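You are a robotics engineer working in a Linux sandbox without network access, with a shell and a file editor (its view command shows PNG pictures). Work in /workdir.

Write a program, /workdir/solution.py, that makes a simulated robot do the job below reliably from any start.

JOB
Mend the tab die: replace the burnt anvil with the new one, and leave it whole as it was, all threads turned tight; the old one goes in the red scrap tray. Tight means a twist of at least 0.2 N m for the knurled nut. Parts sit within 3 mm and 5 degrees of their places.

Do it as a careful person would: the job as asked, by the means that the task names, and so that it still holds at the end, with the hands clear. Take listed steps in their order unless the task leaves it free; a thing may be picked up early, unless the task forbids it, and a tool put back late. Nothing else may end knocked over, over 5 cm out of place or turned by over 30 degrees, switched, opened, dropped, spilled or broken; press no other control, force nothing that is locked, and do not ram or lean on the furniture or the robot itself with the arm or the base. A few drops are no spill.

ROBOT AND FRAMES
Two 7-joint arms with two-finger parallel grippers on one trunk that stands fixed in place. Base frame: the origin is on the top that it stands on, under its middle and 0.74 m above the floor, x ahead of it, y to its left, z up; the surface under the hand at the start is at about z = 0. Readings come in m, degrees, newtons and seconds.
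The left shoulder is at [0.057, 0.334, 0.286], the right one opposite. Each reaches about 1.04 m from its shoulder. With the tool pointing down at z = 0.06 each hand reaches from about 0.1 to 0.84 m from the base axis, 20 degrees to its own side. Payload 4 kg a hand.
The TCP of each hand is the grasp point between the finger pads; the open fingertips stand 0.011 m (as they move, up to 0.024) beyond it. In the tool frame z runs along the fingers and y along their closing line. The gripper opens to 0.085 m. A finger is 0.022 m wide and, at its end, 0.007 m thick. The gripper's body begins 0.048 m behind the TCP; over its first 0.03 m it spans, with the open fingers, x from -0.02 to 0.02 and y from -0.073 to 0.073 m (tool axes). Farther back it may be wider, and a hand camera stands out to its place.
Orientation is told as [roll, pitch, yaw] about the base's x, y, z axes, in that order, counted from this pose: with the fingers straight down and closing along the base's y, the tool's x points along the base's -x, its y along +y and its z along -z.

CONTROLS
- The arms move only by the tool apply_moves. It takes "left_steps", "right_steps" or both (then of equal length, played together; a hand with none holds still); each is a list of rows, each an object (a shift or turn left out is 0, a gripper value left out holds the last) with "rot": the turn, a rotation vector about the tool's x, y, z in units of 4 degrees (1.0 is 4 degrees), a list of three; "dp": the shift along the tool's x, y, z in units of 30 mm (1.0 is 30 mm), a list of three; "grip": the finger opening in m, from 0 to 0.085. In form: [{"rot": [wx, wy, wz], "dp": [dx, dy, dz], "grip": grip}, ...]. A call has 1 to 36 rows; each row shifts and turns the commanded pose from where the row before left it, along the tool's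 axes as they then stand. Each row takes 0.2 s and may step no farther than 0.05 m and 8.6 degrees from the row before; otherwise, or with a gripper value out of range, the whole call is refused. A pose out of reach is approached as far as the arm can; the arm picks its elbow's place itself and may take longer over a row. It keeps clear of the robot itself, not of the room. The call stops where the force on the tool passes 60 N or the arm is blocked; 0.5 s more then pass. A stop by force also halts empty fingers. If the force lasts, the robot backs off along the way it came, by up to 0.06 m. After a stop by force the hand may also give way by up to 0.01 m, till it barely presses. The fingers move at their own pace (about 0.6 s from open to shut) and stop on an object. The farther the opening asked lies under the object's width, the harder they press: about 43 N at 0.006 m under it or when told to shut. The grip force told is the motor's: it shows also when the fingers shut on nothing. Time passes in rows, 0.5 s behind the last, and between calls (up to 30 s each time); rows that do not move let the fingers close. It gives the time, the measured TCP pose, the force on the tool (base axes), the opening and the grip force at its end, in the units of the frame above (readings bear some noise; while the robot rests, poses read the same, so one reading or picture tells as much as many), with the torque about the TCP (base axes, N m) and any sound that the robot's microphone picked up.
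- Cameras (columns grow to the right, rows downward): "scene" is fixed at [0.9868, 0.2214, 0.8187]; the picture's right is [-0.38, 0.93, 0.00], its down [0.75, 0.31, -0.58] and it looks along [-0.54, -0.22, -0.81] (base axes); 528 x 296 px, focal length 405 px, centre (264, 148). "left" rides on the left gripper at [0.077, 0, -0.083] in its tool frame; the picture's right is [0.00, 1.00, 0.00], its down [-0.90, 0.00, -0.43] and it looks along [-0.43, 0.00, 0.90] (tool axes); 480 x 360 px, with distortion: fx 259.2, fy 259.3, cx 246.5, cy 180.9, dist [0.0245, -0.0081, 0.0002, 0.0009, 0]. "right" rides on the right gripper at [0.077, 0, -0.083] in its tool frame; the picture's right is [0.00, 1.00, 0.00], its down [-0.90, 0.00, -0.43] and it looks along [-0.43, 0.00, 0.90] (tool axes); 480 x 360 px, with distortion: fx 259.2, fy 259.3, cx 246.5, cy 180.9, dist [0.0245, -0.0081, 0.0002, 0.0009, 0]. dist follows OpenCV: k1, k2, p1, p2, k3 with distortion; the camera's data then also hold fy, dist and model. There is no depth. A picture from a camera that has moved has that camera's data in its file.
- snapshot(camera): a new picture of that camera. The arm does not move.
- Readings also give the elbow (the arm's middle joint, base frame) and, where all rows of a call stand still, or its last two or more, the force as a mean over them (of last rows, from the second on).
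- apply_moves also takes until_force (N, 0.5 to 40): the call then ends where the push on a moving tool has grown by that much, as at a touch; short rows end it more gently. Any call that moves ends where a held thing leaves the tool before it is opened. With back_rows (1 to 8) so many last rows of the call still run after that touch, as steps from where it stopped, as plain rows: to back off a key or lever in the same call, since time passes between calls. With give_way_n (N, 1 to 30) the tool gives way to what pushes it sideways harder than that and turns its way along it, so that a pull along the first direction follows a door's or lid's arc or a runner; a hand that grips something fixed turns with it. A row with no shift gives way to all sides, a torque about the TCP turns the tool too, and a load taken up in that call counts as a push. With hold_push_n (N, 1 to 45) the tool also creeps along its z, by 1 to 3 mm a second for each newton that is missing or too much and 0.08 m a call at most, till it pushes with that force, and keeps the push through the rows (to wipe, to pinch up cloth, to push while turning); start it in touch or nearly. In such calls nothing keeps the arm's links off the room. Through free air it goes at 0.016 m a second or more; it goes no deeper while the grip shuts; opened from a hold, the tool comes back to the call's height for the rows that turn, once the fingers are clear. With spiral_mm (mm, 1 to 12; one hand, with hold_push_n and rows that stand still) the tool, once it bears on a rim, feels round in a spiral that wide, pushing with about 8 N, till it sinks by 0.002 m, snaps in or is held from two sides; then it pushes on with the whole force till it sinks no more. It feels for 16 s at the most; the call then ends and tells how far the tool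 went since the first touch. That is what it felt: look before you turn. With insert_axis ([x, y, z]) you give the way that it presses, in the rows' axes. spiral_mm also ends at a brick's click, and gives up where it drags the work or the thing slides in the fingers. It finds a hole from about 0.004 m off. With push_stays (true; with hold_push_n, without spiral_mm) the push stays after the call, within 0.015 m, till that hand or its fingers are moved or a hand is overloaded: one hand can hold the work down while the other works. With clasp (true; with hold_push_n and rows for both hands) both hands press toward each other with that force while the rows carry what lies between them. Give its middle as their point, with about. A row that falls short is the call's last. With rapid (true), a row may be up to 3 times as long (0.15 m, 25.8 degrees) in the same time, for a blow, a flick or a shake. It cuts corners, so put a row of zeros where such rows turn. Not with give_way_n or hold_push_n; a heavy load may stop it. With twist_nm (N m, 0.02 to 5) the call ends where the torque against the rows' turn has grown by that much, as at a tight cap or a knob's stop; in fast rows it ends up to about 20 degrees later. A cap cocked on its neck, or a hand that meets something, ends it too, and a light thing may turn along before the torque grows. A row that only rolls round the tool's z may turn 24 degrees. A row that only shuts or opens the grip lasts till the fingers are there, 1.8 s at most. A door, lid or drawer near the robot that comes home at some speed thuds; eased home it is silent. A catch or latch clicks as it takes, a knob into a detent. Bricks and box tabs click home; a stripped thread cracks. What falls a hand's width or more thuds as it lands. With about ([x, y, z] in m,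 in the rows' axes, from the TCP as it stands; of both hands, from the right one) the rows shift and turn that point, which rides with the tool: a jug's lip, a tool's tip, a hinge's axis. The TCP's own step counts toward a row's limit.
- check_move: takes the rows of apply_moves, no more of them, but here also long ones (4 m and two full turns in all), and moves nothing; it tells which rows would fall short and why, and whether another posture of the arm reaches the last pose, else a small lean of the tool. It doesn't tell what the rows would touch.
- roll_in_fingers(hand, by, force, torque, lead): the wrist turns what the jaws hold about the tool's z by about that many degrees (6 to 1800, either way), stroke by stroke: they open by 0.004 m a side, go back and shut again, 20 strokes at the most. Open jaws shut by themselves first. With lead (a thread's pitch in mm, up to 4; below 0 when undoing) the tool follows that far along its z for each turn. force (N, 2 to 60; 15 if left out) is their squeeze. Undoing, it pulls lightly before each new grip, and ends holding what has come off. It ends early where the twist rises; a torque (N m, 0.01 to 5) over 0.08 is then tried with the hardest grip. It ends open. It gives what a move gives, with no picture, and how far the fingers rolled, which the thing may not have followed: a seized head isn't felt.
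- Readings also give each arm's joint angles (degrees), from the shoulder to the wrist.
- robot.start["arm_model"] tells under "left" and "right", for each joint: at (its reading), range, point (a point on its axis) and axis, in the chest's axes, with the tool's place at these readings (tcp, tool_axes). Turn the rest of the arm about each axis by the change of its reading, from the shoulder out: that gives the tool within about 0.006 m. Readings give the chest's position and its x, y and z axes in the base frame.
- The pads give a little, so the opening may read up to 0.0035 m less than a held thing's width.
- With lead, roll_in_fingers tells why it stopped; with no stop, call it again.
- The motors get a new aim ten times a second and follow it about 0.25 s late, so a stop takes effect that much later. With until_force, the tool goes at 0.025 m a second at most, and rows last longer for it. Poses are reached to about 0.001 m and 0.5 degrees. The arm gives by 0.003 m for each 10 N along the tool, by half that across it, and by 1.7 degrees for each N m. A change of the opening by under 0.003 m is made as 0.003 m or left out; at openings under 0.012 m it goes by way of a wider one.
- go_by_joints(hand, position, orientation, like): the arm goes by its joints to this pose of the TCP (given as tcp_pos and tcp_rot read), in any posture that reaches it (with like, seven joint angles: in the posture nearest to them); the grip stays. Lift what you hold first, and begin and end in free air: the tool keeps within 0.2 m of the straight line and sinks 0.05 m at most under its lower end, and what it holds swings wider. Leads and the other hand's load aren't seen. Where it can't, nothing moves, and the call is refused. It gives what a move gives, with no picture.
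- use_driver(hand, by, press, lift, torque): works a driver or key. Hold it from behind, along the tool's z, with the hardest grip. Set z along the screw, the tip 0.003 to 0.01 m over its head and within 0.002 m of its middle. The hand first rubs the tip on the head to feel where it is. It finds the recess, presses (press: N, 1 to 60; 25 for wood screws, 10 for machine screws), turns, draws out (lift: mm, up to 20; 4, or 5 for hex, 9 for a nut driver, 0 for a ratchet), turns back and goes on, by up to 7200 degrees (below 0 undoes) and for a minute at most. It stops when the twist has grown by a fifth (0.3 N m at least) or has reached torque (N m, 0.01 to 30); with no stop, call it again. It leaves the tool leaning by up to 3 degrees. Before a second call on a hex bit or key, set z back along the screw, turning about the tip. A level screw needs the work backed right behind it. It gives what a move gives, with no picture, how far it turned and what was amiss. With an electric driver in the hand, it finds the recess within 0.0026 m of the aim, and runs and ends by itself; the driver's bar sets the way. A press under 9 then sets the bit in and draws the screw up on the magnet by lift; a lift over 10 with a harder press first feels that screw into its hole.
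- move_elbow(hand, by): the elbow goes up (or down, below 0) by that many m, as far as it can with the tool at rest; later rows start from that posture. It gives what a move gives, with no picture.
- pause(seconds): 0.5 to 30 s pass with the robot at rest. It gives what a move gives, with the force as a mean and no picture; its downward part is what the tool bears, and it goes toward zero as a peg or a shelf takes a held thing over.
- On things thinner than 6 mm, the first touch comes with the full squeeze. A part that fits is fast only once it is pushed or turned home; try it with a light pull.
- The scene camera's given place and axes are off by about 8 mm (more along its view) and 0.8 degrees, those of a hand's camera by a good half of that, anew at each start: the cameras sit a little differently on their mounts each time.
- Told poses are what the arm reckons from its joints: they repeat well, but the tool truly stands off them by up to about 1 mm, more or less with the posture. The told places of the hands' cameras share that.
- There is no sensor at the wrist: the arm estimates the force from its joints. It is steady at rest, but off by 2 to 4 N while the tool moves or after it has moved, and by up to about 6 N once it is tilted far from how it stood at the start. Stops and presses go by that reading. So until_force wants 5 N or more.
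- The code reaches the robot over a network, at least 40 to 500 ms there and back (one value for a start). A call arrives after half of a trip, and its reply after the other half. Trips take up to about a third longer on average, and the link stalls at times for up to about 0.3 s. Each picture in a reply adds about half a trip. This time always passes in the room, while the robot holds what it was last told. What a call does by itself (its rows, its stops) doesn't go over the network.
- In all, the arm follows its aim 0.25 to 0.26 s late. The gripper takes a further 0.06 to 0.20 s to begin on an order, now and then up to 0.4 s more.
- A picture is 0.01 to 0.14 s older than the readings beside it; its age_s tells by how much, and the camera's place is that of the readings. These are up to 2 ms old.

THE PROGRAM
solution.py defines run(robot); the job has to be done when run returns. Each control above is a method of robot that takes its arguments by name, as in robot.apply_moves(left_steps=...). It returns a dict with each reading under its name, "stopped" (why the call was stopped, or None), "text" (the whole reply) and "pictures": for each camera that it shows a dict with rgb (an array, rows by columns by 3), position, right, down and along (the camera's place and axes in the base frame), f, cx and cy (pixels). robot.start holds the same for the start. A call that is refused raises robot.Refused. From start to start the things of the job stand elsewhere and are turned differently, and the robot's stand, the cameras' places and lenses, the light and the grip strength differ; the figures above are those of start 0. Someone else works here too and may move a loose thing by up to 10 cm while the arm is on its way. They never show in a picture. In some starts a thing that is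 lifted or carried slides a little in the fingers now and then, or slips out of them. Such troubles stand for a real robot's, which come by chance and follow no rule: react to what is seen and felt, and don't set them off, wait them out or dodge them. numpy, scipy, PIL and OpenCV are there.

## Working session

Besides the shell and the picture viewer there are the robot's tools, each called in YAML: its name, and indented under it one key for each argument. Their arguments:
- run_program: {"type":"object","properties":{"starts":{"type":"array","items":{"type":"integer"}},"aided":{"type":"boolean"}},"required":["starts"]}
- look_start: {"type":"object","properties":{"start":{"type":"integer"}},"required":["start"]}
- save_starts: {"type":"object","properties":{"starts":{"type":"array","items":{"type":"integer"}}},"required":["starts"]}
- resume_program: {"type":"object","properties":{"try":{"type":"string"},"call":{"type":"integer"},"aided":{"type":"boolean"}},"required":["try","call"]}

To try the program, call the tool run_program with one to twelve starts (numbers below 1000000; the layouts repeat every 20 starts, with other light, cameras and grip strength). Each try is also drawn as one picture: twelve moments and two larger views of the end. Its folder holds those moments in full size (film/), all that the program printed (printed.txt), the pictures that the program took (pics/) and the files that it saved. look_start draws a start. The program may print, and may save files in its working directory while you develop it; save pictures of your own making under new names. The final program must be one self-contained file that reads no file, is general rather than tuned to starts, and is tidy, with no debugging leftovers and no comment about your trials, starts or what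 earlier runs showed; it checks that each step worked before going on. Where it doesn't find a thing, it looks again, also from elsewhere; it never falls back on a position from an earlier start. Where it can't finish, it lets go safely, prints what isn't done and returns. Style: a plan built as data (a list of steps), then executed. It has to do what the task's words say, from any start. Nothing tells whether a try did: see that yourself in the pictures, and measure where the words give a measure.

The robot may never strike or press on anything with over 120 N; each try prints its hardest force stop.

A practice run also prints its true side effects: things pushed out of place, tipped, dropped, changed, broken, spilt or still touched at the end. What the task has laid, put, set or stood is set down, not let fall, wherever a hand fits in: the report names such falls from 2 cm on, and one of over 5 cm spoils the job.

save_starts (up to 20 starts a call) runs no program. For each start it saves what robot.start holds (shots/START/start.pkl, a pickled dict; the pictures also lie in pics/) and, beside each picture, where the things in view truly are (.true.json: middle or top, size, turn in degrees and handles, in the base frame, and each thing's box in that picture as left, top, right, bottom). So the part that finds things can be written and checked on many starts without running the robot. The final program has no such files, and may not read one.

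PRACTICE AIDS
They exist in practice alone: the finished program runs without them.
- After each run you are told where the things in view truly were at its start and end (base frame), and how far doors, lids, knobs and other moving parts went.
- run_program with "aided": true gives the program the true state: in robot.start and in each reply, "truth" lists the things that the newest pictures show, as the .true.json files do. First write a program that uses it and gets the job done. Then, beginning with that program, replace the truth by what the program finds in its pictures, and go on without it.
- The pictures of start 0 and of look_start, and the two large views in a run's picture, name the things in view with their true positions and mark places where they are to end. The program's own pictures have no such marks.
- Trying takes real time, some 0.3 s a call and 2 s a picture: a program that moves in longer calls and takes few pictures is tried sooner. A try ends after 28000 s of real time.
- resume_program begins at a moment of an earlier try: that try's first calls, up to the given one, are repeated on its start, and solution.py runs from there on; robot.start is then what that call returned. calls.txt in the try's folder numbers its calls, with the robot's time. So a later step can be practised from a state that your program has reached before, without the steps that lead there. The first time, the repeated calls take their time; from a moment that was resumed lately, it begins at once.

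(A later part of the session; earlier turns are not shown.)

```bash
cd /workdir; cat dev/util.py dev/base2.py dev/fit1.py dev/showlog.py dev/mont.py dev/crop.py; cat dev/G.json
```

```text
import json, pickle, numpy as np, cv2
from scipy.spatial.transform import Rotation as Rot
def Rz(a): return Rot.from_euler('z', a, degrees=True).as_matrix()
def truth(i):
    T={}
    for c in ('scene','left','right'):
        for t in json.load(open(f'/workdir/shots/{i}/pics/000_{c}.true.json'))['things']: T[t['name']]=t
    return T
def die(i):
    t=truth(i)['knurled nut']; yaw=(t['yaw']+180)
    o=np.array(t['centre'])-Rz(yaw)@[0,0.033,0.055]
    return o,yaw
def start(i): return pickle.load(open(f'/workdir/shots/{i}/start.pkl','rb'))
def load(png):
    d=json.load(open(png[:-4]+'.json')); d={k:(np.array(v) if isinstance(v,list) else v) for k,v in d.items()}
    d['rgb']=cv2.imread(png)[:,:,::-1].copy(); return d
def proj(c,P):
    P=np.asarray(P,float); Q=(P-c['position'])@np.stack([c['right'],c['down'],c['along']],1)
    z=np.maximum(Q[...,2],1e-3); x=Q[...,0]/z; y=Q[...,1]/z
    if 'dist' in c:
        k1,k2,p1,p2,k3=c['dist']; r=np.minimum(x*x+y*y,4); s=1+k1*r+k2*r*r+k3*r**3
        x,y=x*s+2*p1*x*y+p2*(r+2*x*x),y*s+p1*(r+2*y*y)+2*p2*x*y
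    return np.stack([c['cx']+c['f']*x,c['cy']+c.get('fy',c['f'])*y],-1)
def rect(c,o,R,xr,yr,z,res):
    xs=np.arange(xr[0],xr[1],res); ys=np.arange(yr[1],yr[0],-res)
    X,Y=np.meshgrid(xs,ys); P=np.stack([X,Y,X*0+z],-1)@R.T+o
    uv=proj(c,P).astype(np.float32)
    return cv2.remap(c['rgb'][:,:,::-1],uv[...,0],uv[...,1],cv2.INTER_CUBIC)
import math, time, json, pickle
import numpy as np, cv2
from scipy.spatial.transform import Rotation as Rot

DOWN = np.diag([-1.0, 1.0, -1.0])
def Rz(a): return Rot.from_euler('z', a, degrees=True).as_matrix()
def Ry(a): return Rot.from_euler('y', a, degrees=True).as_matrix()
def Rx(a): return Rot.from_euler('x', a, degrees=True).as_matrix()
def rpy2R(r): return Rot.from_euler('xyz', r, degrees=True).as_matrix() @ DOWN
def split(R):
    q = Rot.from_matrix(R @ DOWN).as_quat()
    yaw = math.degrees(2 * math.atan2(q[2], q[3]))
    return yaw, Rot.from_matrix(R @ DOWN @ Rz(-yaw)).as_rotvec()
def join(yaw, lean): return Rot.from_rotvec(lean).as_matrix() @ Rz(yaw) @ DOWN

class Arm:
    def __init__(s, robot, hand):
        s.r = robot; s.h = hand; s.last = robot.start; s.n = 0; s.log = []
        if hand + '_tcp_pos' not in s.last: s.last = robot.pause(seconds=0.5)
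        s.sync()
    def meas(s):
        return np.array(s.last[s.h + '_tcp_pos'], float), rpy2R(s.last[s.h + '_tcp_rot'])
    def sync(s): s.p, s.R = s.meas()
    def az(s, p): return math.degrees(math.atan2(p[1] - 0.334, p[0] - 0.057))
    def rows(s, pts, step=0.045, ang=8.0):
        p, R = s.p, s.R; out = []
        y0, l0 = split(R)
        if s.h == 'left':
            c = s.az(p) + 180 - s.last['left_joint angles'][6]
            y0 = c + (y0 - c + 180) % 360 - 180
        for q, Q in pts:
            q = np.array(q, float); Q = R if Q is None else Q
            y1, l1 = split(Q)
            d = (y1 - y0 + 180) % 360 - 180
            y1 = y0 + d if abs(d) < 20 or s.h != 'left' else s.az(q) + (y1 - s.az(q)) % 360
            turn = math.hypot(y1 - y0, np.degrees(np.linalg.norm(l1 - l0))) * 1.05
            pure = np.linalg.norm(q - p) < 1e-3 and np.linalg.norm(l1 - l0) < 1e-3
            n = max(1, int(math.ceil(max(np.linalg.norm(q - p) / step, turn / ang))))
            p0 = p
            for i in range(1, n + 1):
                pn = p0 + (q - p0) * i / n; Rn = join(y0 + (y1 - y0) * i / n, l0 + (l1 - l0) * i / n)
                out.append({'dp': list(map(float, R.T @ (pn - p) / 0.03)), 'rot': list(map(float, np.degrees(Rot.from_matrix(R.T @ Rn).as_rotvec()) / 4))})
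                p, R = pn, Rn
            y0, l0 = y1, l1
        return out, p, R
    def go(s, *pts, step=0.045, ang=8.0, grip=None, quiet=False, **kw):
        rows, p, R = s.rows(pts, step, ang)
        if grip is not None: rows[0]['grip'] = grip
        for i in range(0, len(rows), 36):
            s.last = s.r.apply_moves(**{s.h + '_steps': rows[i:i + 36]}, **kw)
            if s.last['stopped']: break
        mp, mR = s.meas()
        short = [l for l in s.last['text'].split('\n') if 'out of reach' in l]
        if s.last['stopped'] and 'line' in s.last['stopped']:
            u = (p - s.p) / np.linalg.norm(p - s.p); s.p = s.p + u * (u @ (mp - s.p)); s.R = R
        elif s.last['stopped'] or short or 'hold_push_n' in kw: s.sync()
        else: s.p, s.R = p, R
        if not quiet or short or s.last['stopped']:
            print('go', np.round(p, 4), 'err', np.round((mp - p) * 1000, 1), 'ang', np.round(np.degrees(Rot.from_matrix(mR @ R.T).as_rotvec()), 1), 'F', s.last[s.h + '_wrist_force'], 'gap', s.last[s.h + '_finger_gap'], (s.last['stopped'] or '')[:75], *short)
        return s.last
    def grip(s, g):
        s.last = s.r.apply_moves(**{s.h + '_steps': [{'grip': g}]})
        if g == 0 or s.last['stopped']: print('grip', g, s.last[s.h + '_finger_gap'], s.last[s.h + '_grasp_force'], s.last[s.h + '_wrist_force'], s.last['stopped'])
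        return s.last
    def snap(s, tag, *names):
        r = s.r.snapshot(camera=s.h)
        s.log.append(dict(tag=tag, pic=r['pictures'][s.h], truth=r.get('truth'), tcp=s.meas(), gap=s.last[s.h + '_finger_gap']))
        show(r, *names)
        return r
    def save(s): pickle.dump(s.log, open('log.pkl', 'wb'))

def show(r, *names):
    for t in r.get('truth', []):
        if t['name'] in names: print('   T', t['name'], t.get('centre'), t['yaw'], t.get('tilt'))
def extra(r):
    print('   >>', ' | '.join(l for l in r['text'].split('\n') if not l.startswith(('right', 'chest', 'left_elbow', 'left joints', 'left_mean'))).replace('left_', ''))
exec(open('/workdir/dev/geo.py').read())
import sys
G=dict(bx=80,by0=-42,by1=50,bz=20,px=22,py=14,pz=30,sx=14,sy0=23,sy1=43,sz=40,lug=100,lugy=11,lugz=4,
       shx=72,shy0=-36,shy1=12,shz0=72,shz1=86,barx=68,bary0=-29,bary1=-7,barz0=89,barz1=103,
       kx=26,ky0=-15,ky1=46,kz0=40,kz1=48,nr=13,ny=33,nz0=48,nz1=62,hr=3,postx=55,posty=-18,postr=5,postz=98,holer=6.3,
       ax=11,anx=4,any=6,az=52,abx=7,aby=10,abz=40,wx=4.7,wy=6.7,khr=3.4,pkx=7.5,pky=10.5,studr=2.5,studz=56,f=259.2,du=0,dv=0)
try: G.update(json.load(open('/workdir/dev/G.json')))
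except Exception: pass
def parts(G,C={}):
    g=type('g',(),G); S={}
    def mk(n,**k):
        S[n]=Shape(counts=C.get(n),**k); C.setdefault(n,S[n].counts)
    mk('base',boxes=[(-g.bx,g.bx,g.by0,g.by1,0,g.bz),(-g.px,g.px,-g.py,g.py,g.bz,g.pz),(-g.sx,g.sx,g.sy0,g.sy1,g.bz,g.sz),(g.bx,g.lug,-g.lugy,g.lugy,0,g.lugz),(-g.lug,-g.bx,-g.lugy,g.lugy,0,g.lugz)],
       plain=[(s*g.postx,g.posty,12,20,61) for s in (1,-1)]+[(s*g.postx,g.posty,6,20,g.postz-3) for s in (1,-1)]+[(0,g.ny,3,40,g.studz-1)],holes=[(s*g.postx,g.posty,g.postr,g.postz) for s in (1,-1)]+[(0,g.ny,g.studr,g.studz)],slots=[(s*g.ax-g.pkx,s*g.ax+g.pkx,-g.pky,g.pky,g.pz) for s in (1,-1)])
    mk('shoe',boxes=[(-g.shx,g.shx,g.shy0,g.shy1,g.shz0,g.shz1)])
    mk('bar',boxes=[(-g.barx,g.barx,g.bary0,g.bary1,g.barz0,g.barz1)])
    mk('keeper',boxes=[(-g.kx,g.kx,g.ky0,g.ky1,g.kz0,g.kz1)])
    mk('nut',rods=[(0,g.ny,g.nr,g.nz0,g.nz1)],holes=[(0,g.ny,g.hr,g.nz1)])
    for n,s in (('anvil',1),('burnt',-1)):
        mk(n,boxes=[(s*g.ax-g.abx,s*g.ax+g.abx,-g.aby,g.aby,24,g.abz),(s*g.ax-g.anx,s*g.ax+g.anx,-g.any,g.any,g.abz,g.az)])
    return S
ALL=['base','shoe','bar','keeper','nut','anvil','burnt']
def views():
    V=[]
    def add(run,tags,have):
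        for e in pickle.load(open(f'/workdir/runs/{run}/log.pkl','rb')):
            if e['tag'] in tags: V.append(dict(e,have=have))
    add('010_start6',('survey','calib','over stop bar'),ALL)
    add('010_start6',('over upper die shoe',),[a for a in ALL if a!='bar'])
    add('010_start6',('over nut','at nut'),['base','keeper','nut','anvil','burnt'])
    add('011_start6',('over keeper plate','at keeper plate'),['base','keeper','anvil','burnt'])
    add('011_start6',('open','over burnt anvil','at burnt anvil'),['base','anvil','burnt'])
    add('011_start6',('empty',),['base','anvil'])
    for v in V:
        v['img']=cv2.GaussianBlur(v['pic']['rgb'].astype(np.float32),(0,0),0.6); v['T']=camT(v['pic']); t=np.eye(4); t[:3,3],t[:3,:3]=v['tcp']; v['tool']=t; v['fing']=fingers(v['gap'])
    return V
def pj(v,G,Q):
    c=dict(v['pic']); c['f']=G['f']; c['fy']=G['f']+0.1; c['cx']+=G['du']; c['cy']+=G['dv']; return pix(c,Q)
def match(v,G,S,cam,die,reach):
    M=inverse(cam)@die; eye=inverse(M)[:3,3]; out=[]
    for n in v['have']:
        s=S[n]; d=eye-s.P; ok=((d*s.N1).sum(1)>0)|((d*s.N2).sum(1)>0)
        for m in v['have']: ok&=~S[m].hides(s.P,eye)
        W=inverse(v['tool'])@die; ok&=~v['fing'].hides(transform(W,s.P),transform(W,eye),2*MM)
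        uv=pj(v,G,transform(M,s.P)); t=unit(pj(v,G,transform(M,s.P+s.T*1e-4))-uv); nn=t[:,::-1]*[1,-1]
        ok&=(uv>5).all(1)&(uv<[475,355]).all(1)
        i=np.flatnonzero(ok)
        if len(i)==0: continue
        off,st=edges(v['img'],uv[i],nn[i],reach); k=st>5
        top=np.where(s.N1[i,2]>0.5,1,0.4)
        out.append((n,i[k],(uv[i]+nn[i]*off[:,None])[k],nn[i][k],(np.minimum(st/20,1)*top)[k]))
    return out
def draw(v,G,S,cam,die,ms,sc=2):
    im=cv2.resize(v['pic']['rgb'][:,:,::-1],None,fx=sc,fy=sc,interpolation=cv2.INTER_CUBIC); M=inverse(cam)@die
    for n,i,q,nn,w in ms:
        for p,r in zip(pj(v,G,transform(M,S[n].P[i])),q): cv2.circle(im,tuple(((p+.5)*sc).astype(int)),1,(0,255,0) if norm(p-r)<0.7 else (255,0,255),-1)
    return im[::-1,::-1]
if __name__=='__main__':
    V=views(); x=np.array(G.get('x',[0.0]*10),float); names=sys.argv[2].split(',') if len(sys.argv)>2 else []
    def un(x):
        H=dict(G); H.update(zip(names,x[10:10+len(names)])); return pose(x[:3]*MM,x[3:6]),pose([0.5,0.025,0]+x[6:9]*MM,(0,0,x[9])),H
    x=np.r_[x[:10],[G[n] for n in names],np.zeros(3*len(V))]
    dv=lambda x,k: shift(*x[10+len(names)+3*k:][:3]*MM)
    for reach in map(float,sys.argv[1].split(',')):
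        mt,die,H=un(x); S=parts(H); MS=[match(v,H,S,dv(x,k)@v['T']@mt,die,reach) for k,v in enumerate(V)]
        cache={}
        def res(x):
            mt,die,H=un(x); key=tuple(x[10:10+len(names)])
            if key not in cache: cache[key]=parts(H)
            S=cache[key]; r=[]
            for k,(v,ms) in enumerate(zip(V,MS)):
                M=inverse(dv(x,k)@v['T']@mt)@die
                for n,i,q,nn,w in ms: r.append(((pj(v,H,transform(M,S[n].P[i]))-q)*nn).sum(1)*w)
            pri=x[10+len(names):]*0.3
            return np.concatenate(r+[np.repeat(pri,30),np.repeat([x[8]*0.3],30),(x[10:10+len(names)]-[G[n] for n in names])*0.05])
        s=least_squares(res,x,loss='cauchy',f_scale=max(0.3,reach/6),max_nfev=8); x=s.x
        print(reach,len(s.fun),np.median(abs(s.fun)).round(3),x[:10])
    mt,die,H=un(x); print({n:round(float(H[n]),1) for n in names}); print('view shifts sd',x[10+len(names):].reshape(-1,3).std(0))
    H['x']=list(x[:10]); json.dump(H,open('/workdir/dev/G.json','w')); S=parts(H)
    pickle.dump((x[10+len(names):].reshape(-1,3)),open('/workdir/dev/dv.pkl','wb'))
    ims=[draw(V[k],H,S,dv(x,k)@V[k]['T']@mt,die,MS[k])[130:620,160:800] for k in (1,3,7,8,12,18)]
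    cv2.imwrite('/workdir/v/a.png',np.vstack([np.hstack(ims[:3]),np.hstack(ims[3:])]))
import sys, pickle, cv2, numpy as np
# showlog.py run cols scale x0 y0 x1 y1 idx...
log=pickle.load(open(f'/workdir/runs/{sys.argv[1]}/log.pkl','rb'))
if len(sys.argv)==2:
    print([(i,e['tag']) for i,e in enumerate(log)]); sys.exit()
cols=int(sys.argv[2]); sc=float(sys.argv[3]); x0,y0,x1,y1=map(int,sys.argv[4:8]); ims=[]
for i in sys.argv[8:]:
    e=log[int(i)]; im=e['pic']['rgb'][y0:y1,x0:x1][::-1,::-1,::-1].copy()
    im=cv2.resize(im,None,fx=sc,fy=sc,interpolation=cv2.INTER_CUBIC); cv2.putText(im,f"{i} {e['tag']}",(5,15),0,0.5,(0,255,255),1); ims.append(im)
while len(ims)%cols: ims.append(ims[0]*0)
cv2.imwrite('/workdir/v/a.png',np.vstack([np.hstack(ims[i:i+cols]) for i in range(0,len(ims),cols)]))
import sys, cv2, numpy as np, os
# usage: mont.py out cols scale rot files...
out, cols, sc, rot = sys.argv[1], int(sys.argv[2]), float(sys.argv[3]), int(sys.argv[4])
ims=[]
for f in sys.argv[5:]:
    im=cv2.imread(f)
    if rot: im=im[::-1,::-1].copy()
    im=cv2.resize(im,None,fx=sc,fy=sc,interpolation=cv2.INTER_CUBIC)
    cv2.putText(im,'/'.join(f.split('/')[-3:]),(5,15),0,0.5,(0,255,255),1)
    ims.append(im)
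H=max(i.shape[0] for i in ims); W=max(i.shape[1] for i in ims)
ims=[cv2.copyMakeBorder(i,0,H-i.shape[0],0,W-i.shape[1],0) for i in ims]
while len(ims)%cols: ims.append(ims[0]*0)
cv2.imwrite(out,np.vstack([np.hstack(ims[i:i+cols]) for i in range(0,len(ims),cols)]))
import sys, cv2, numpy as np, os
# usage: crop.py out cols scale x0 y0 x1 y1 files...   (crop in original px, shown rotated by 180)
out, cols, sc = sys.argv[1], int(sys.argv[2]), float(sys.argv[3]); x0,y0,x1,y1=map(int,sys.argv[4:8])
ims=[]
for f in sys.argv[8:]:
    im=cv2.imread(f)[y0:y1,x0:x1]
    im=im[::-1,::-1].copy()
    im=cv2.resize(im,None,fx=sc,fy=sc,interpolation=cv2.INTER_CUBIC)
    cv2.putText(im,f.split('/')[-1],(5,15),0,0.5,(0,255,255),1)
    ims.append(im)
while len(ims)%cols: ims.append(ims[0]*0)
cv2.imwrite(out,np.vstack([np.hstack(ims[i:i+cols]) for i in range(0,len(ims),cols)]))
{"bx": 78.00305962614787, "by0": -41.67079958864831, "by1": 51.04660957323655, "bz": 20.889334587573572, "px": 21.636619518389807, "py": 13.967981846824674, "pz": 32.03998049874598, "sx": 13.692797993681776, "sy0": 23.466709002871983, "sy1": 43.782620139292305, "sz": 39.201622466783306, "lug": 99.9358661381526, "lugy": 11.795950090666802, "lugz": 5.388513165545303, "shx": 72, "shy0": -36.17625204068151, "shy1": 11.912027002967879, "shz0": 73.51317545865678, "shz1": 86, "barx": 67.78705092993363, "bary0": -29.013175706805637, "bary1": -7.226517537230048, "barz0": 90.48079835597049, "barz1": 103, "kx": 26.125178973319592, "ky0": -15.184964279782351, "ky1": 46.134411496390285, "kz0": 40.557638750095634, "kz1": 48.00417151650034, "nr": 12.086172055288964, "ny": 33.00545890278654, "nz0": 48, "nz1": 62.25322898715338, "hr": 3.0612851773612166, "postx": 53.90063666157993, "posty": -18.004086329203016, "postr": 4.194958426600728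, "postz": 98.42251051038285, "holer": 6.3, "ax": 10.671063103926441, "anx": 4.475842414655897, "any": 5.965795776179685, "az": 50.64217706374022, "abx": 7.165834961125032, "aby": 10.173488681938494, "abz": 40.111472380208404, "wx": 4.7, "wy": 6.7, "khr": 3.4, "pkx": 8.460721314101141, "pky": 11.216830576623211, "studr": 1.7983835692954508, "studz": 57.280980829275045, "f": 259.33483927857725, "du": -1.0948656969733461, "dv": -0.4530387692923647, "x": [1.0987072101384219, -3.6190542610887944, 3.468873826051458, 0.5383921172269573, -0.06914447858264172, -0.09765973127820132, 0.04466394014189824, 0.47177994726157235, 0.0014644458642195741, 0.2800656939657107]}
```

```bash
cd /workdir; python dev/mont.py v/a.png 4 0.9 0 $(for i in $(seq 0 19); do echo shots/$i/pics/000_scene.png; done); python dev/mont.py v/b.png 5 0.8 1 $(for i in $(seq 0 19); do echo shots/$i/pics/000_left.png; done)
```

```text
(no output)
```

View /workdir/v/a.png

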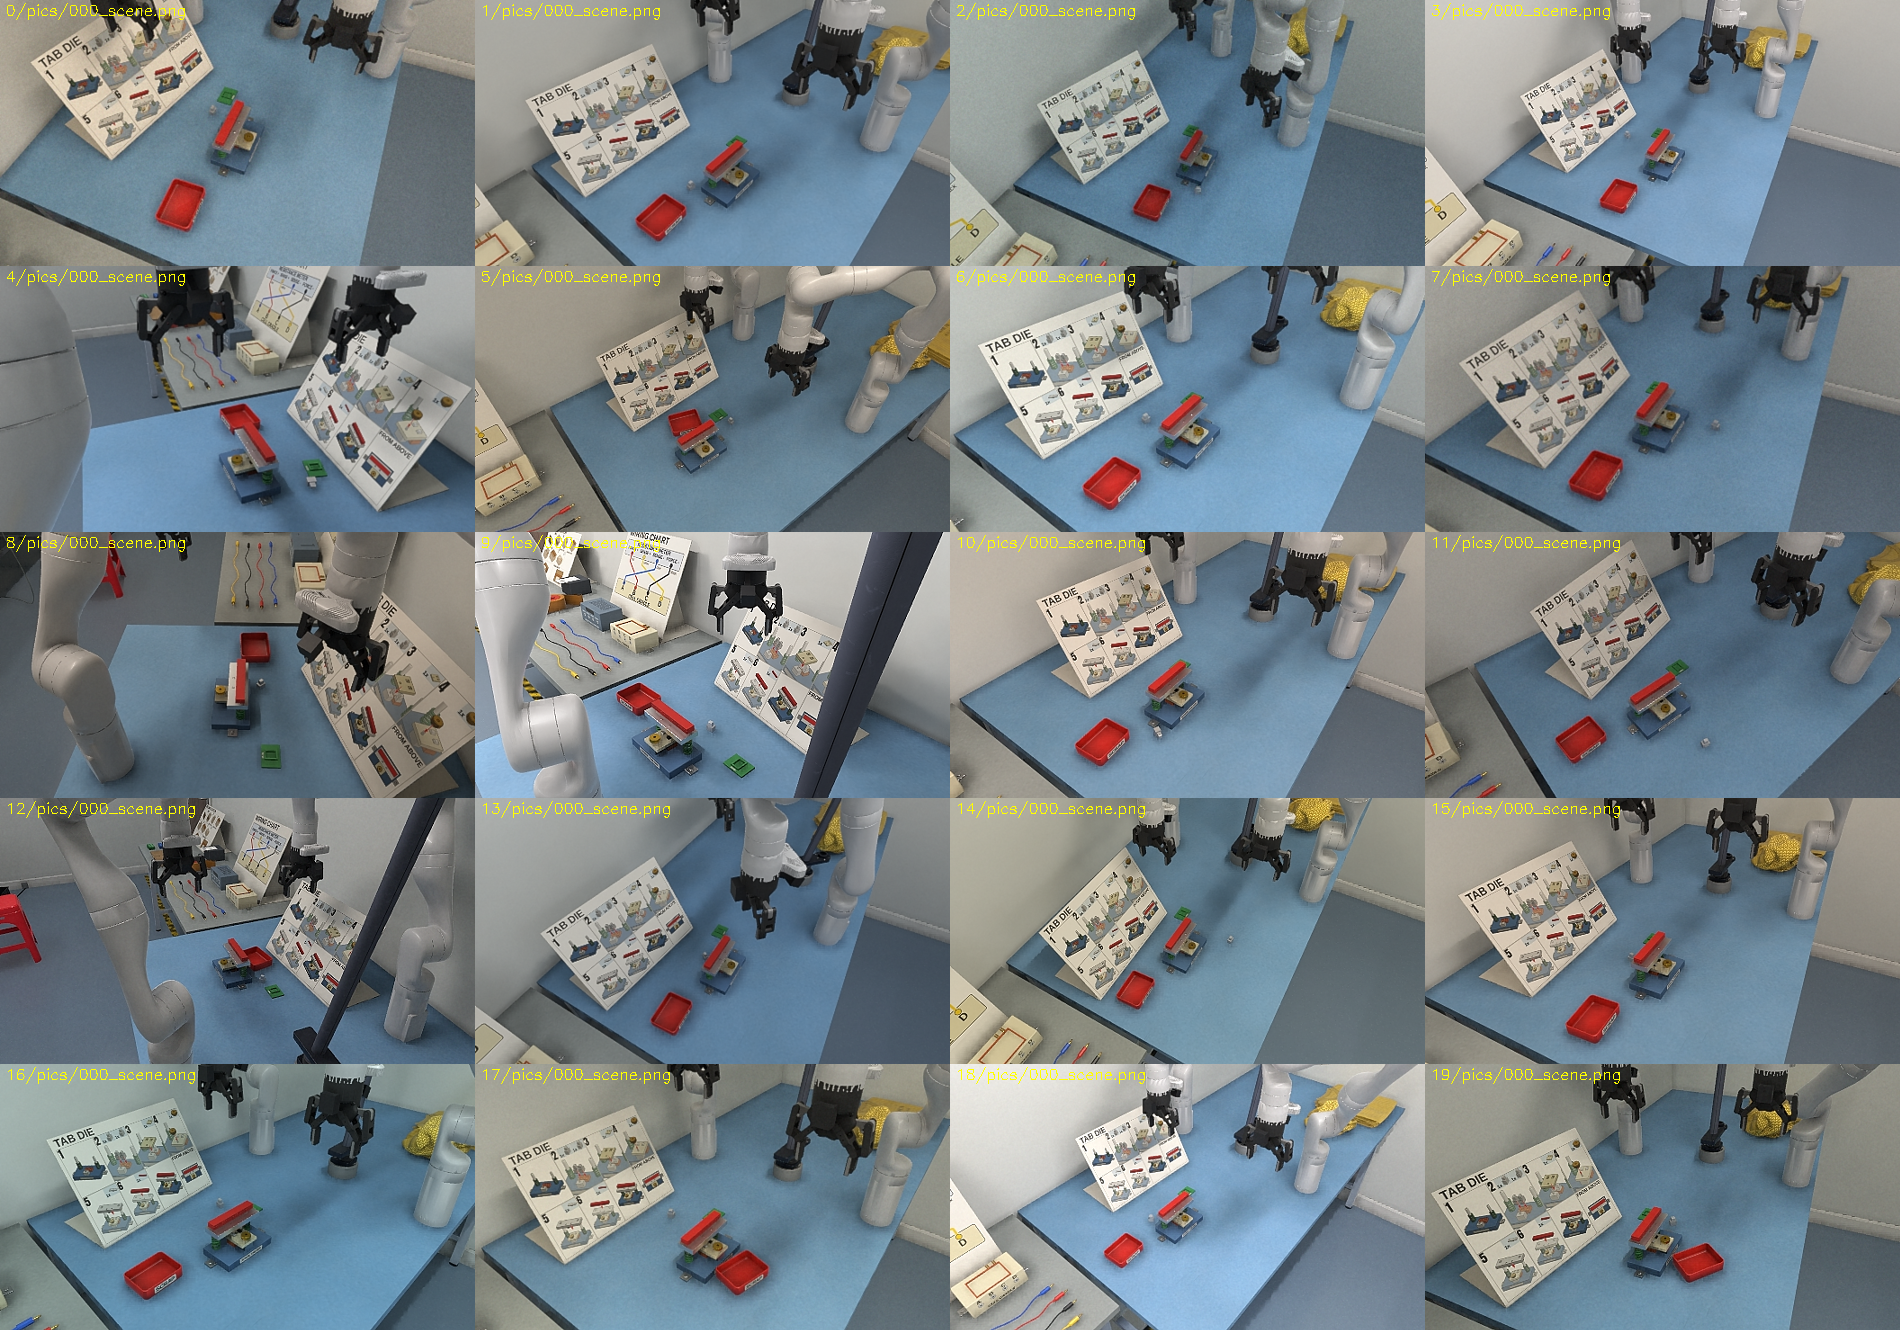

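View /workdir/v/b.png

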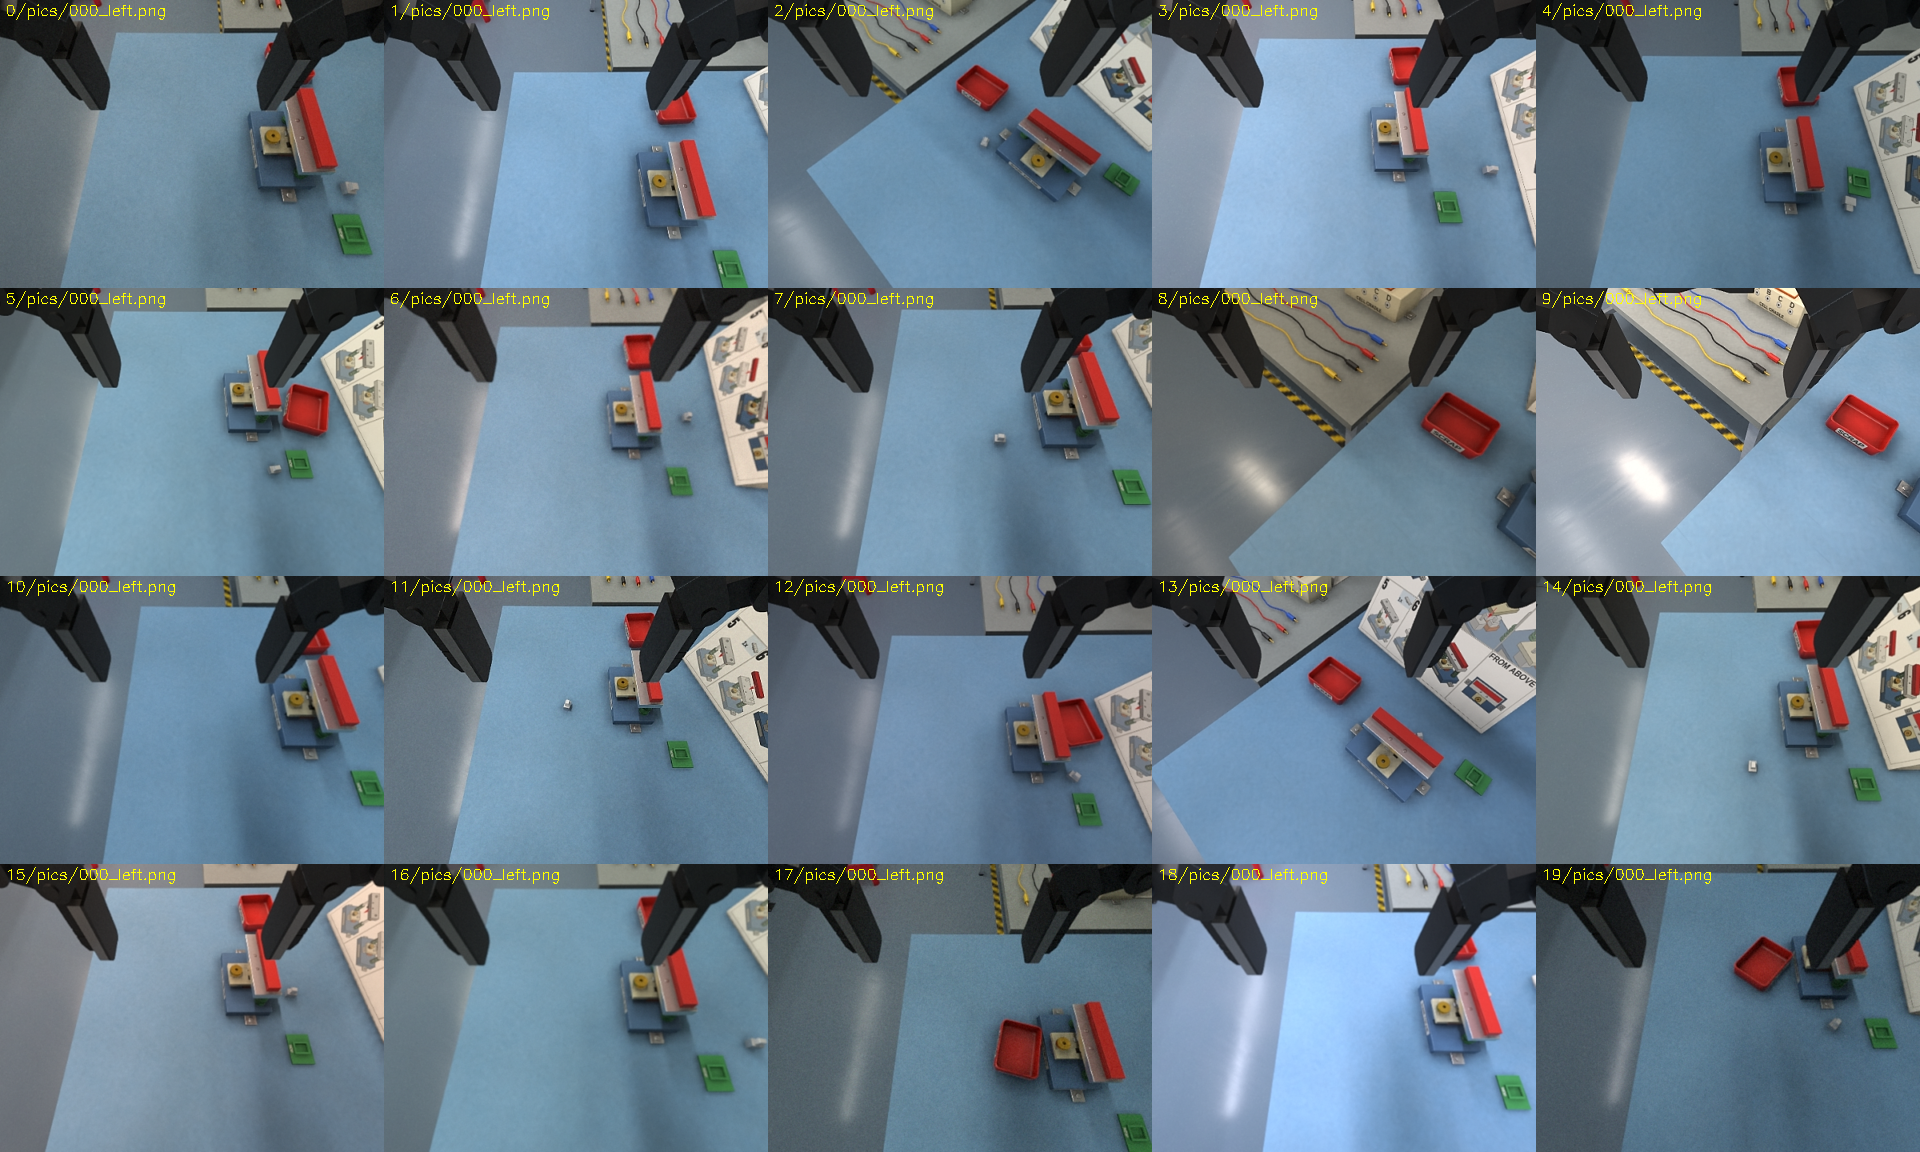

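```bash
cd /workdir; for r in 010 011 012; do python dev/showlog.py ${r}_start6; done; python dev/showlog.py 010_start6 5 0.8 0 0 480 360 $(seq 0 19); cp v/a.png v/b.png;  python dev/showlog.py 011_start6 5 0.8 0 0 480 360 $(seq 0 24)
```

```text
[(0, 'survey'), (1, 'calib'), (2, 'calib'), (3, 'calib'), (4, 'calib'), (5, 'calib'), (6, 'over stop bar'), (7, 'at stop bar'), (8, 'grip stop bar'), (9, 'held stop bar'), (10, 'down stop bar'), (11, 'parked stop bar'), (12, 'over upper die shoe'), (13, 'at upper die shoe'), (14, 'grip upper die shoe'), (15, 'held upper die shoe'), (16, 'down upper die shoe'), (17, 'parked upper die shoe'), (18, 'over nut'), (19, 'at nut'), (20, 'off nut')]
[(0, 'held knurled nut'), (1, 'down knurled nut'), (2, 'parked knurled nut'), (3, 'over keeper plate'), (4, 'at keeper plate'), (5, 'grip keeper plate'), (6, 'held keeper plate'), (7, 'down keeper plate'), (8, 'parked keeper plate'), (9, 'open'), (10, 'open'), (11, 'open'), (12, 'over burnt anvil'), (13, 'at burnt anvil'), (14, 'grip burnt anvil'), (15, 'held burnt anvil'), (16, 'down burnt anvil'), (17, 'parked burnt anvil'), (18, 'empty'), (19, 'empty'), (20, 'empty'), (21, 'new'), (22, 'new'), (23, 'new'), (24, 'new'), (25, 'over new anvil'), (26, 'at new anvil'), (27, 'grip new anvil'), (28, 'held new anvil'), (29, 'before new'), (30, 'in new'), (31, 'after new')]
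[(0, 'over keeper plate'), (1, 'at keeper plate'), (2, 'grip keeper plate'), (3, 'held keeper plate'), (4, 'before keeper'), (5, 'in keeper'), (6, 'after keeper'), (7, 'over knurled nut'), (8, 'at knurled nut'), (9, 'grip knurled nut'), (10, 'held knurled nut'), (11, 'before nut'), (12, 'on nut'), (13, 'roll'), (14, 'roll'), (15, 'roll'), (16, 'roll'), (17, 'roll'), (18, 'roll'), (19, 'roll'), (20, 'roll'), (21, 'roll'), (22, 'roll'), (23, 'over upper die shoe'), (24, 'at upper die shoe'), (25, 'grip upper die shoe'), (26, 'held upper die shoe'), (27, 'before shoe'), (28, 'in shoe'), (29, 'after shoe'), (30, 'over stop bar'), (31, 'at stop bar'), (32, 'grip stop bar'), (33, 'held stop bar'), (34, 'before bar'), (35, 'in bar'), (36, 'in bar'), (37, 'after bar')]
```

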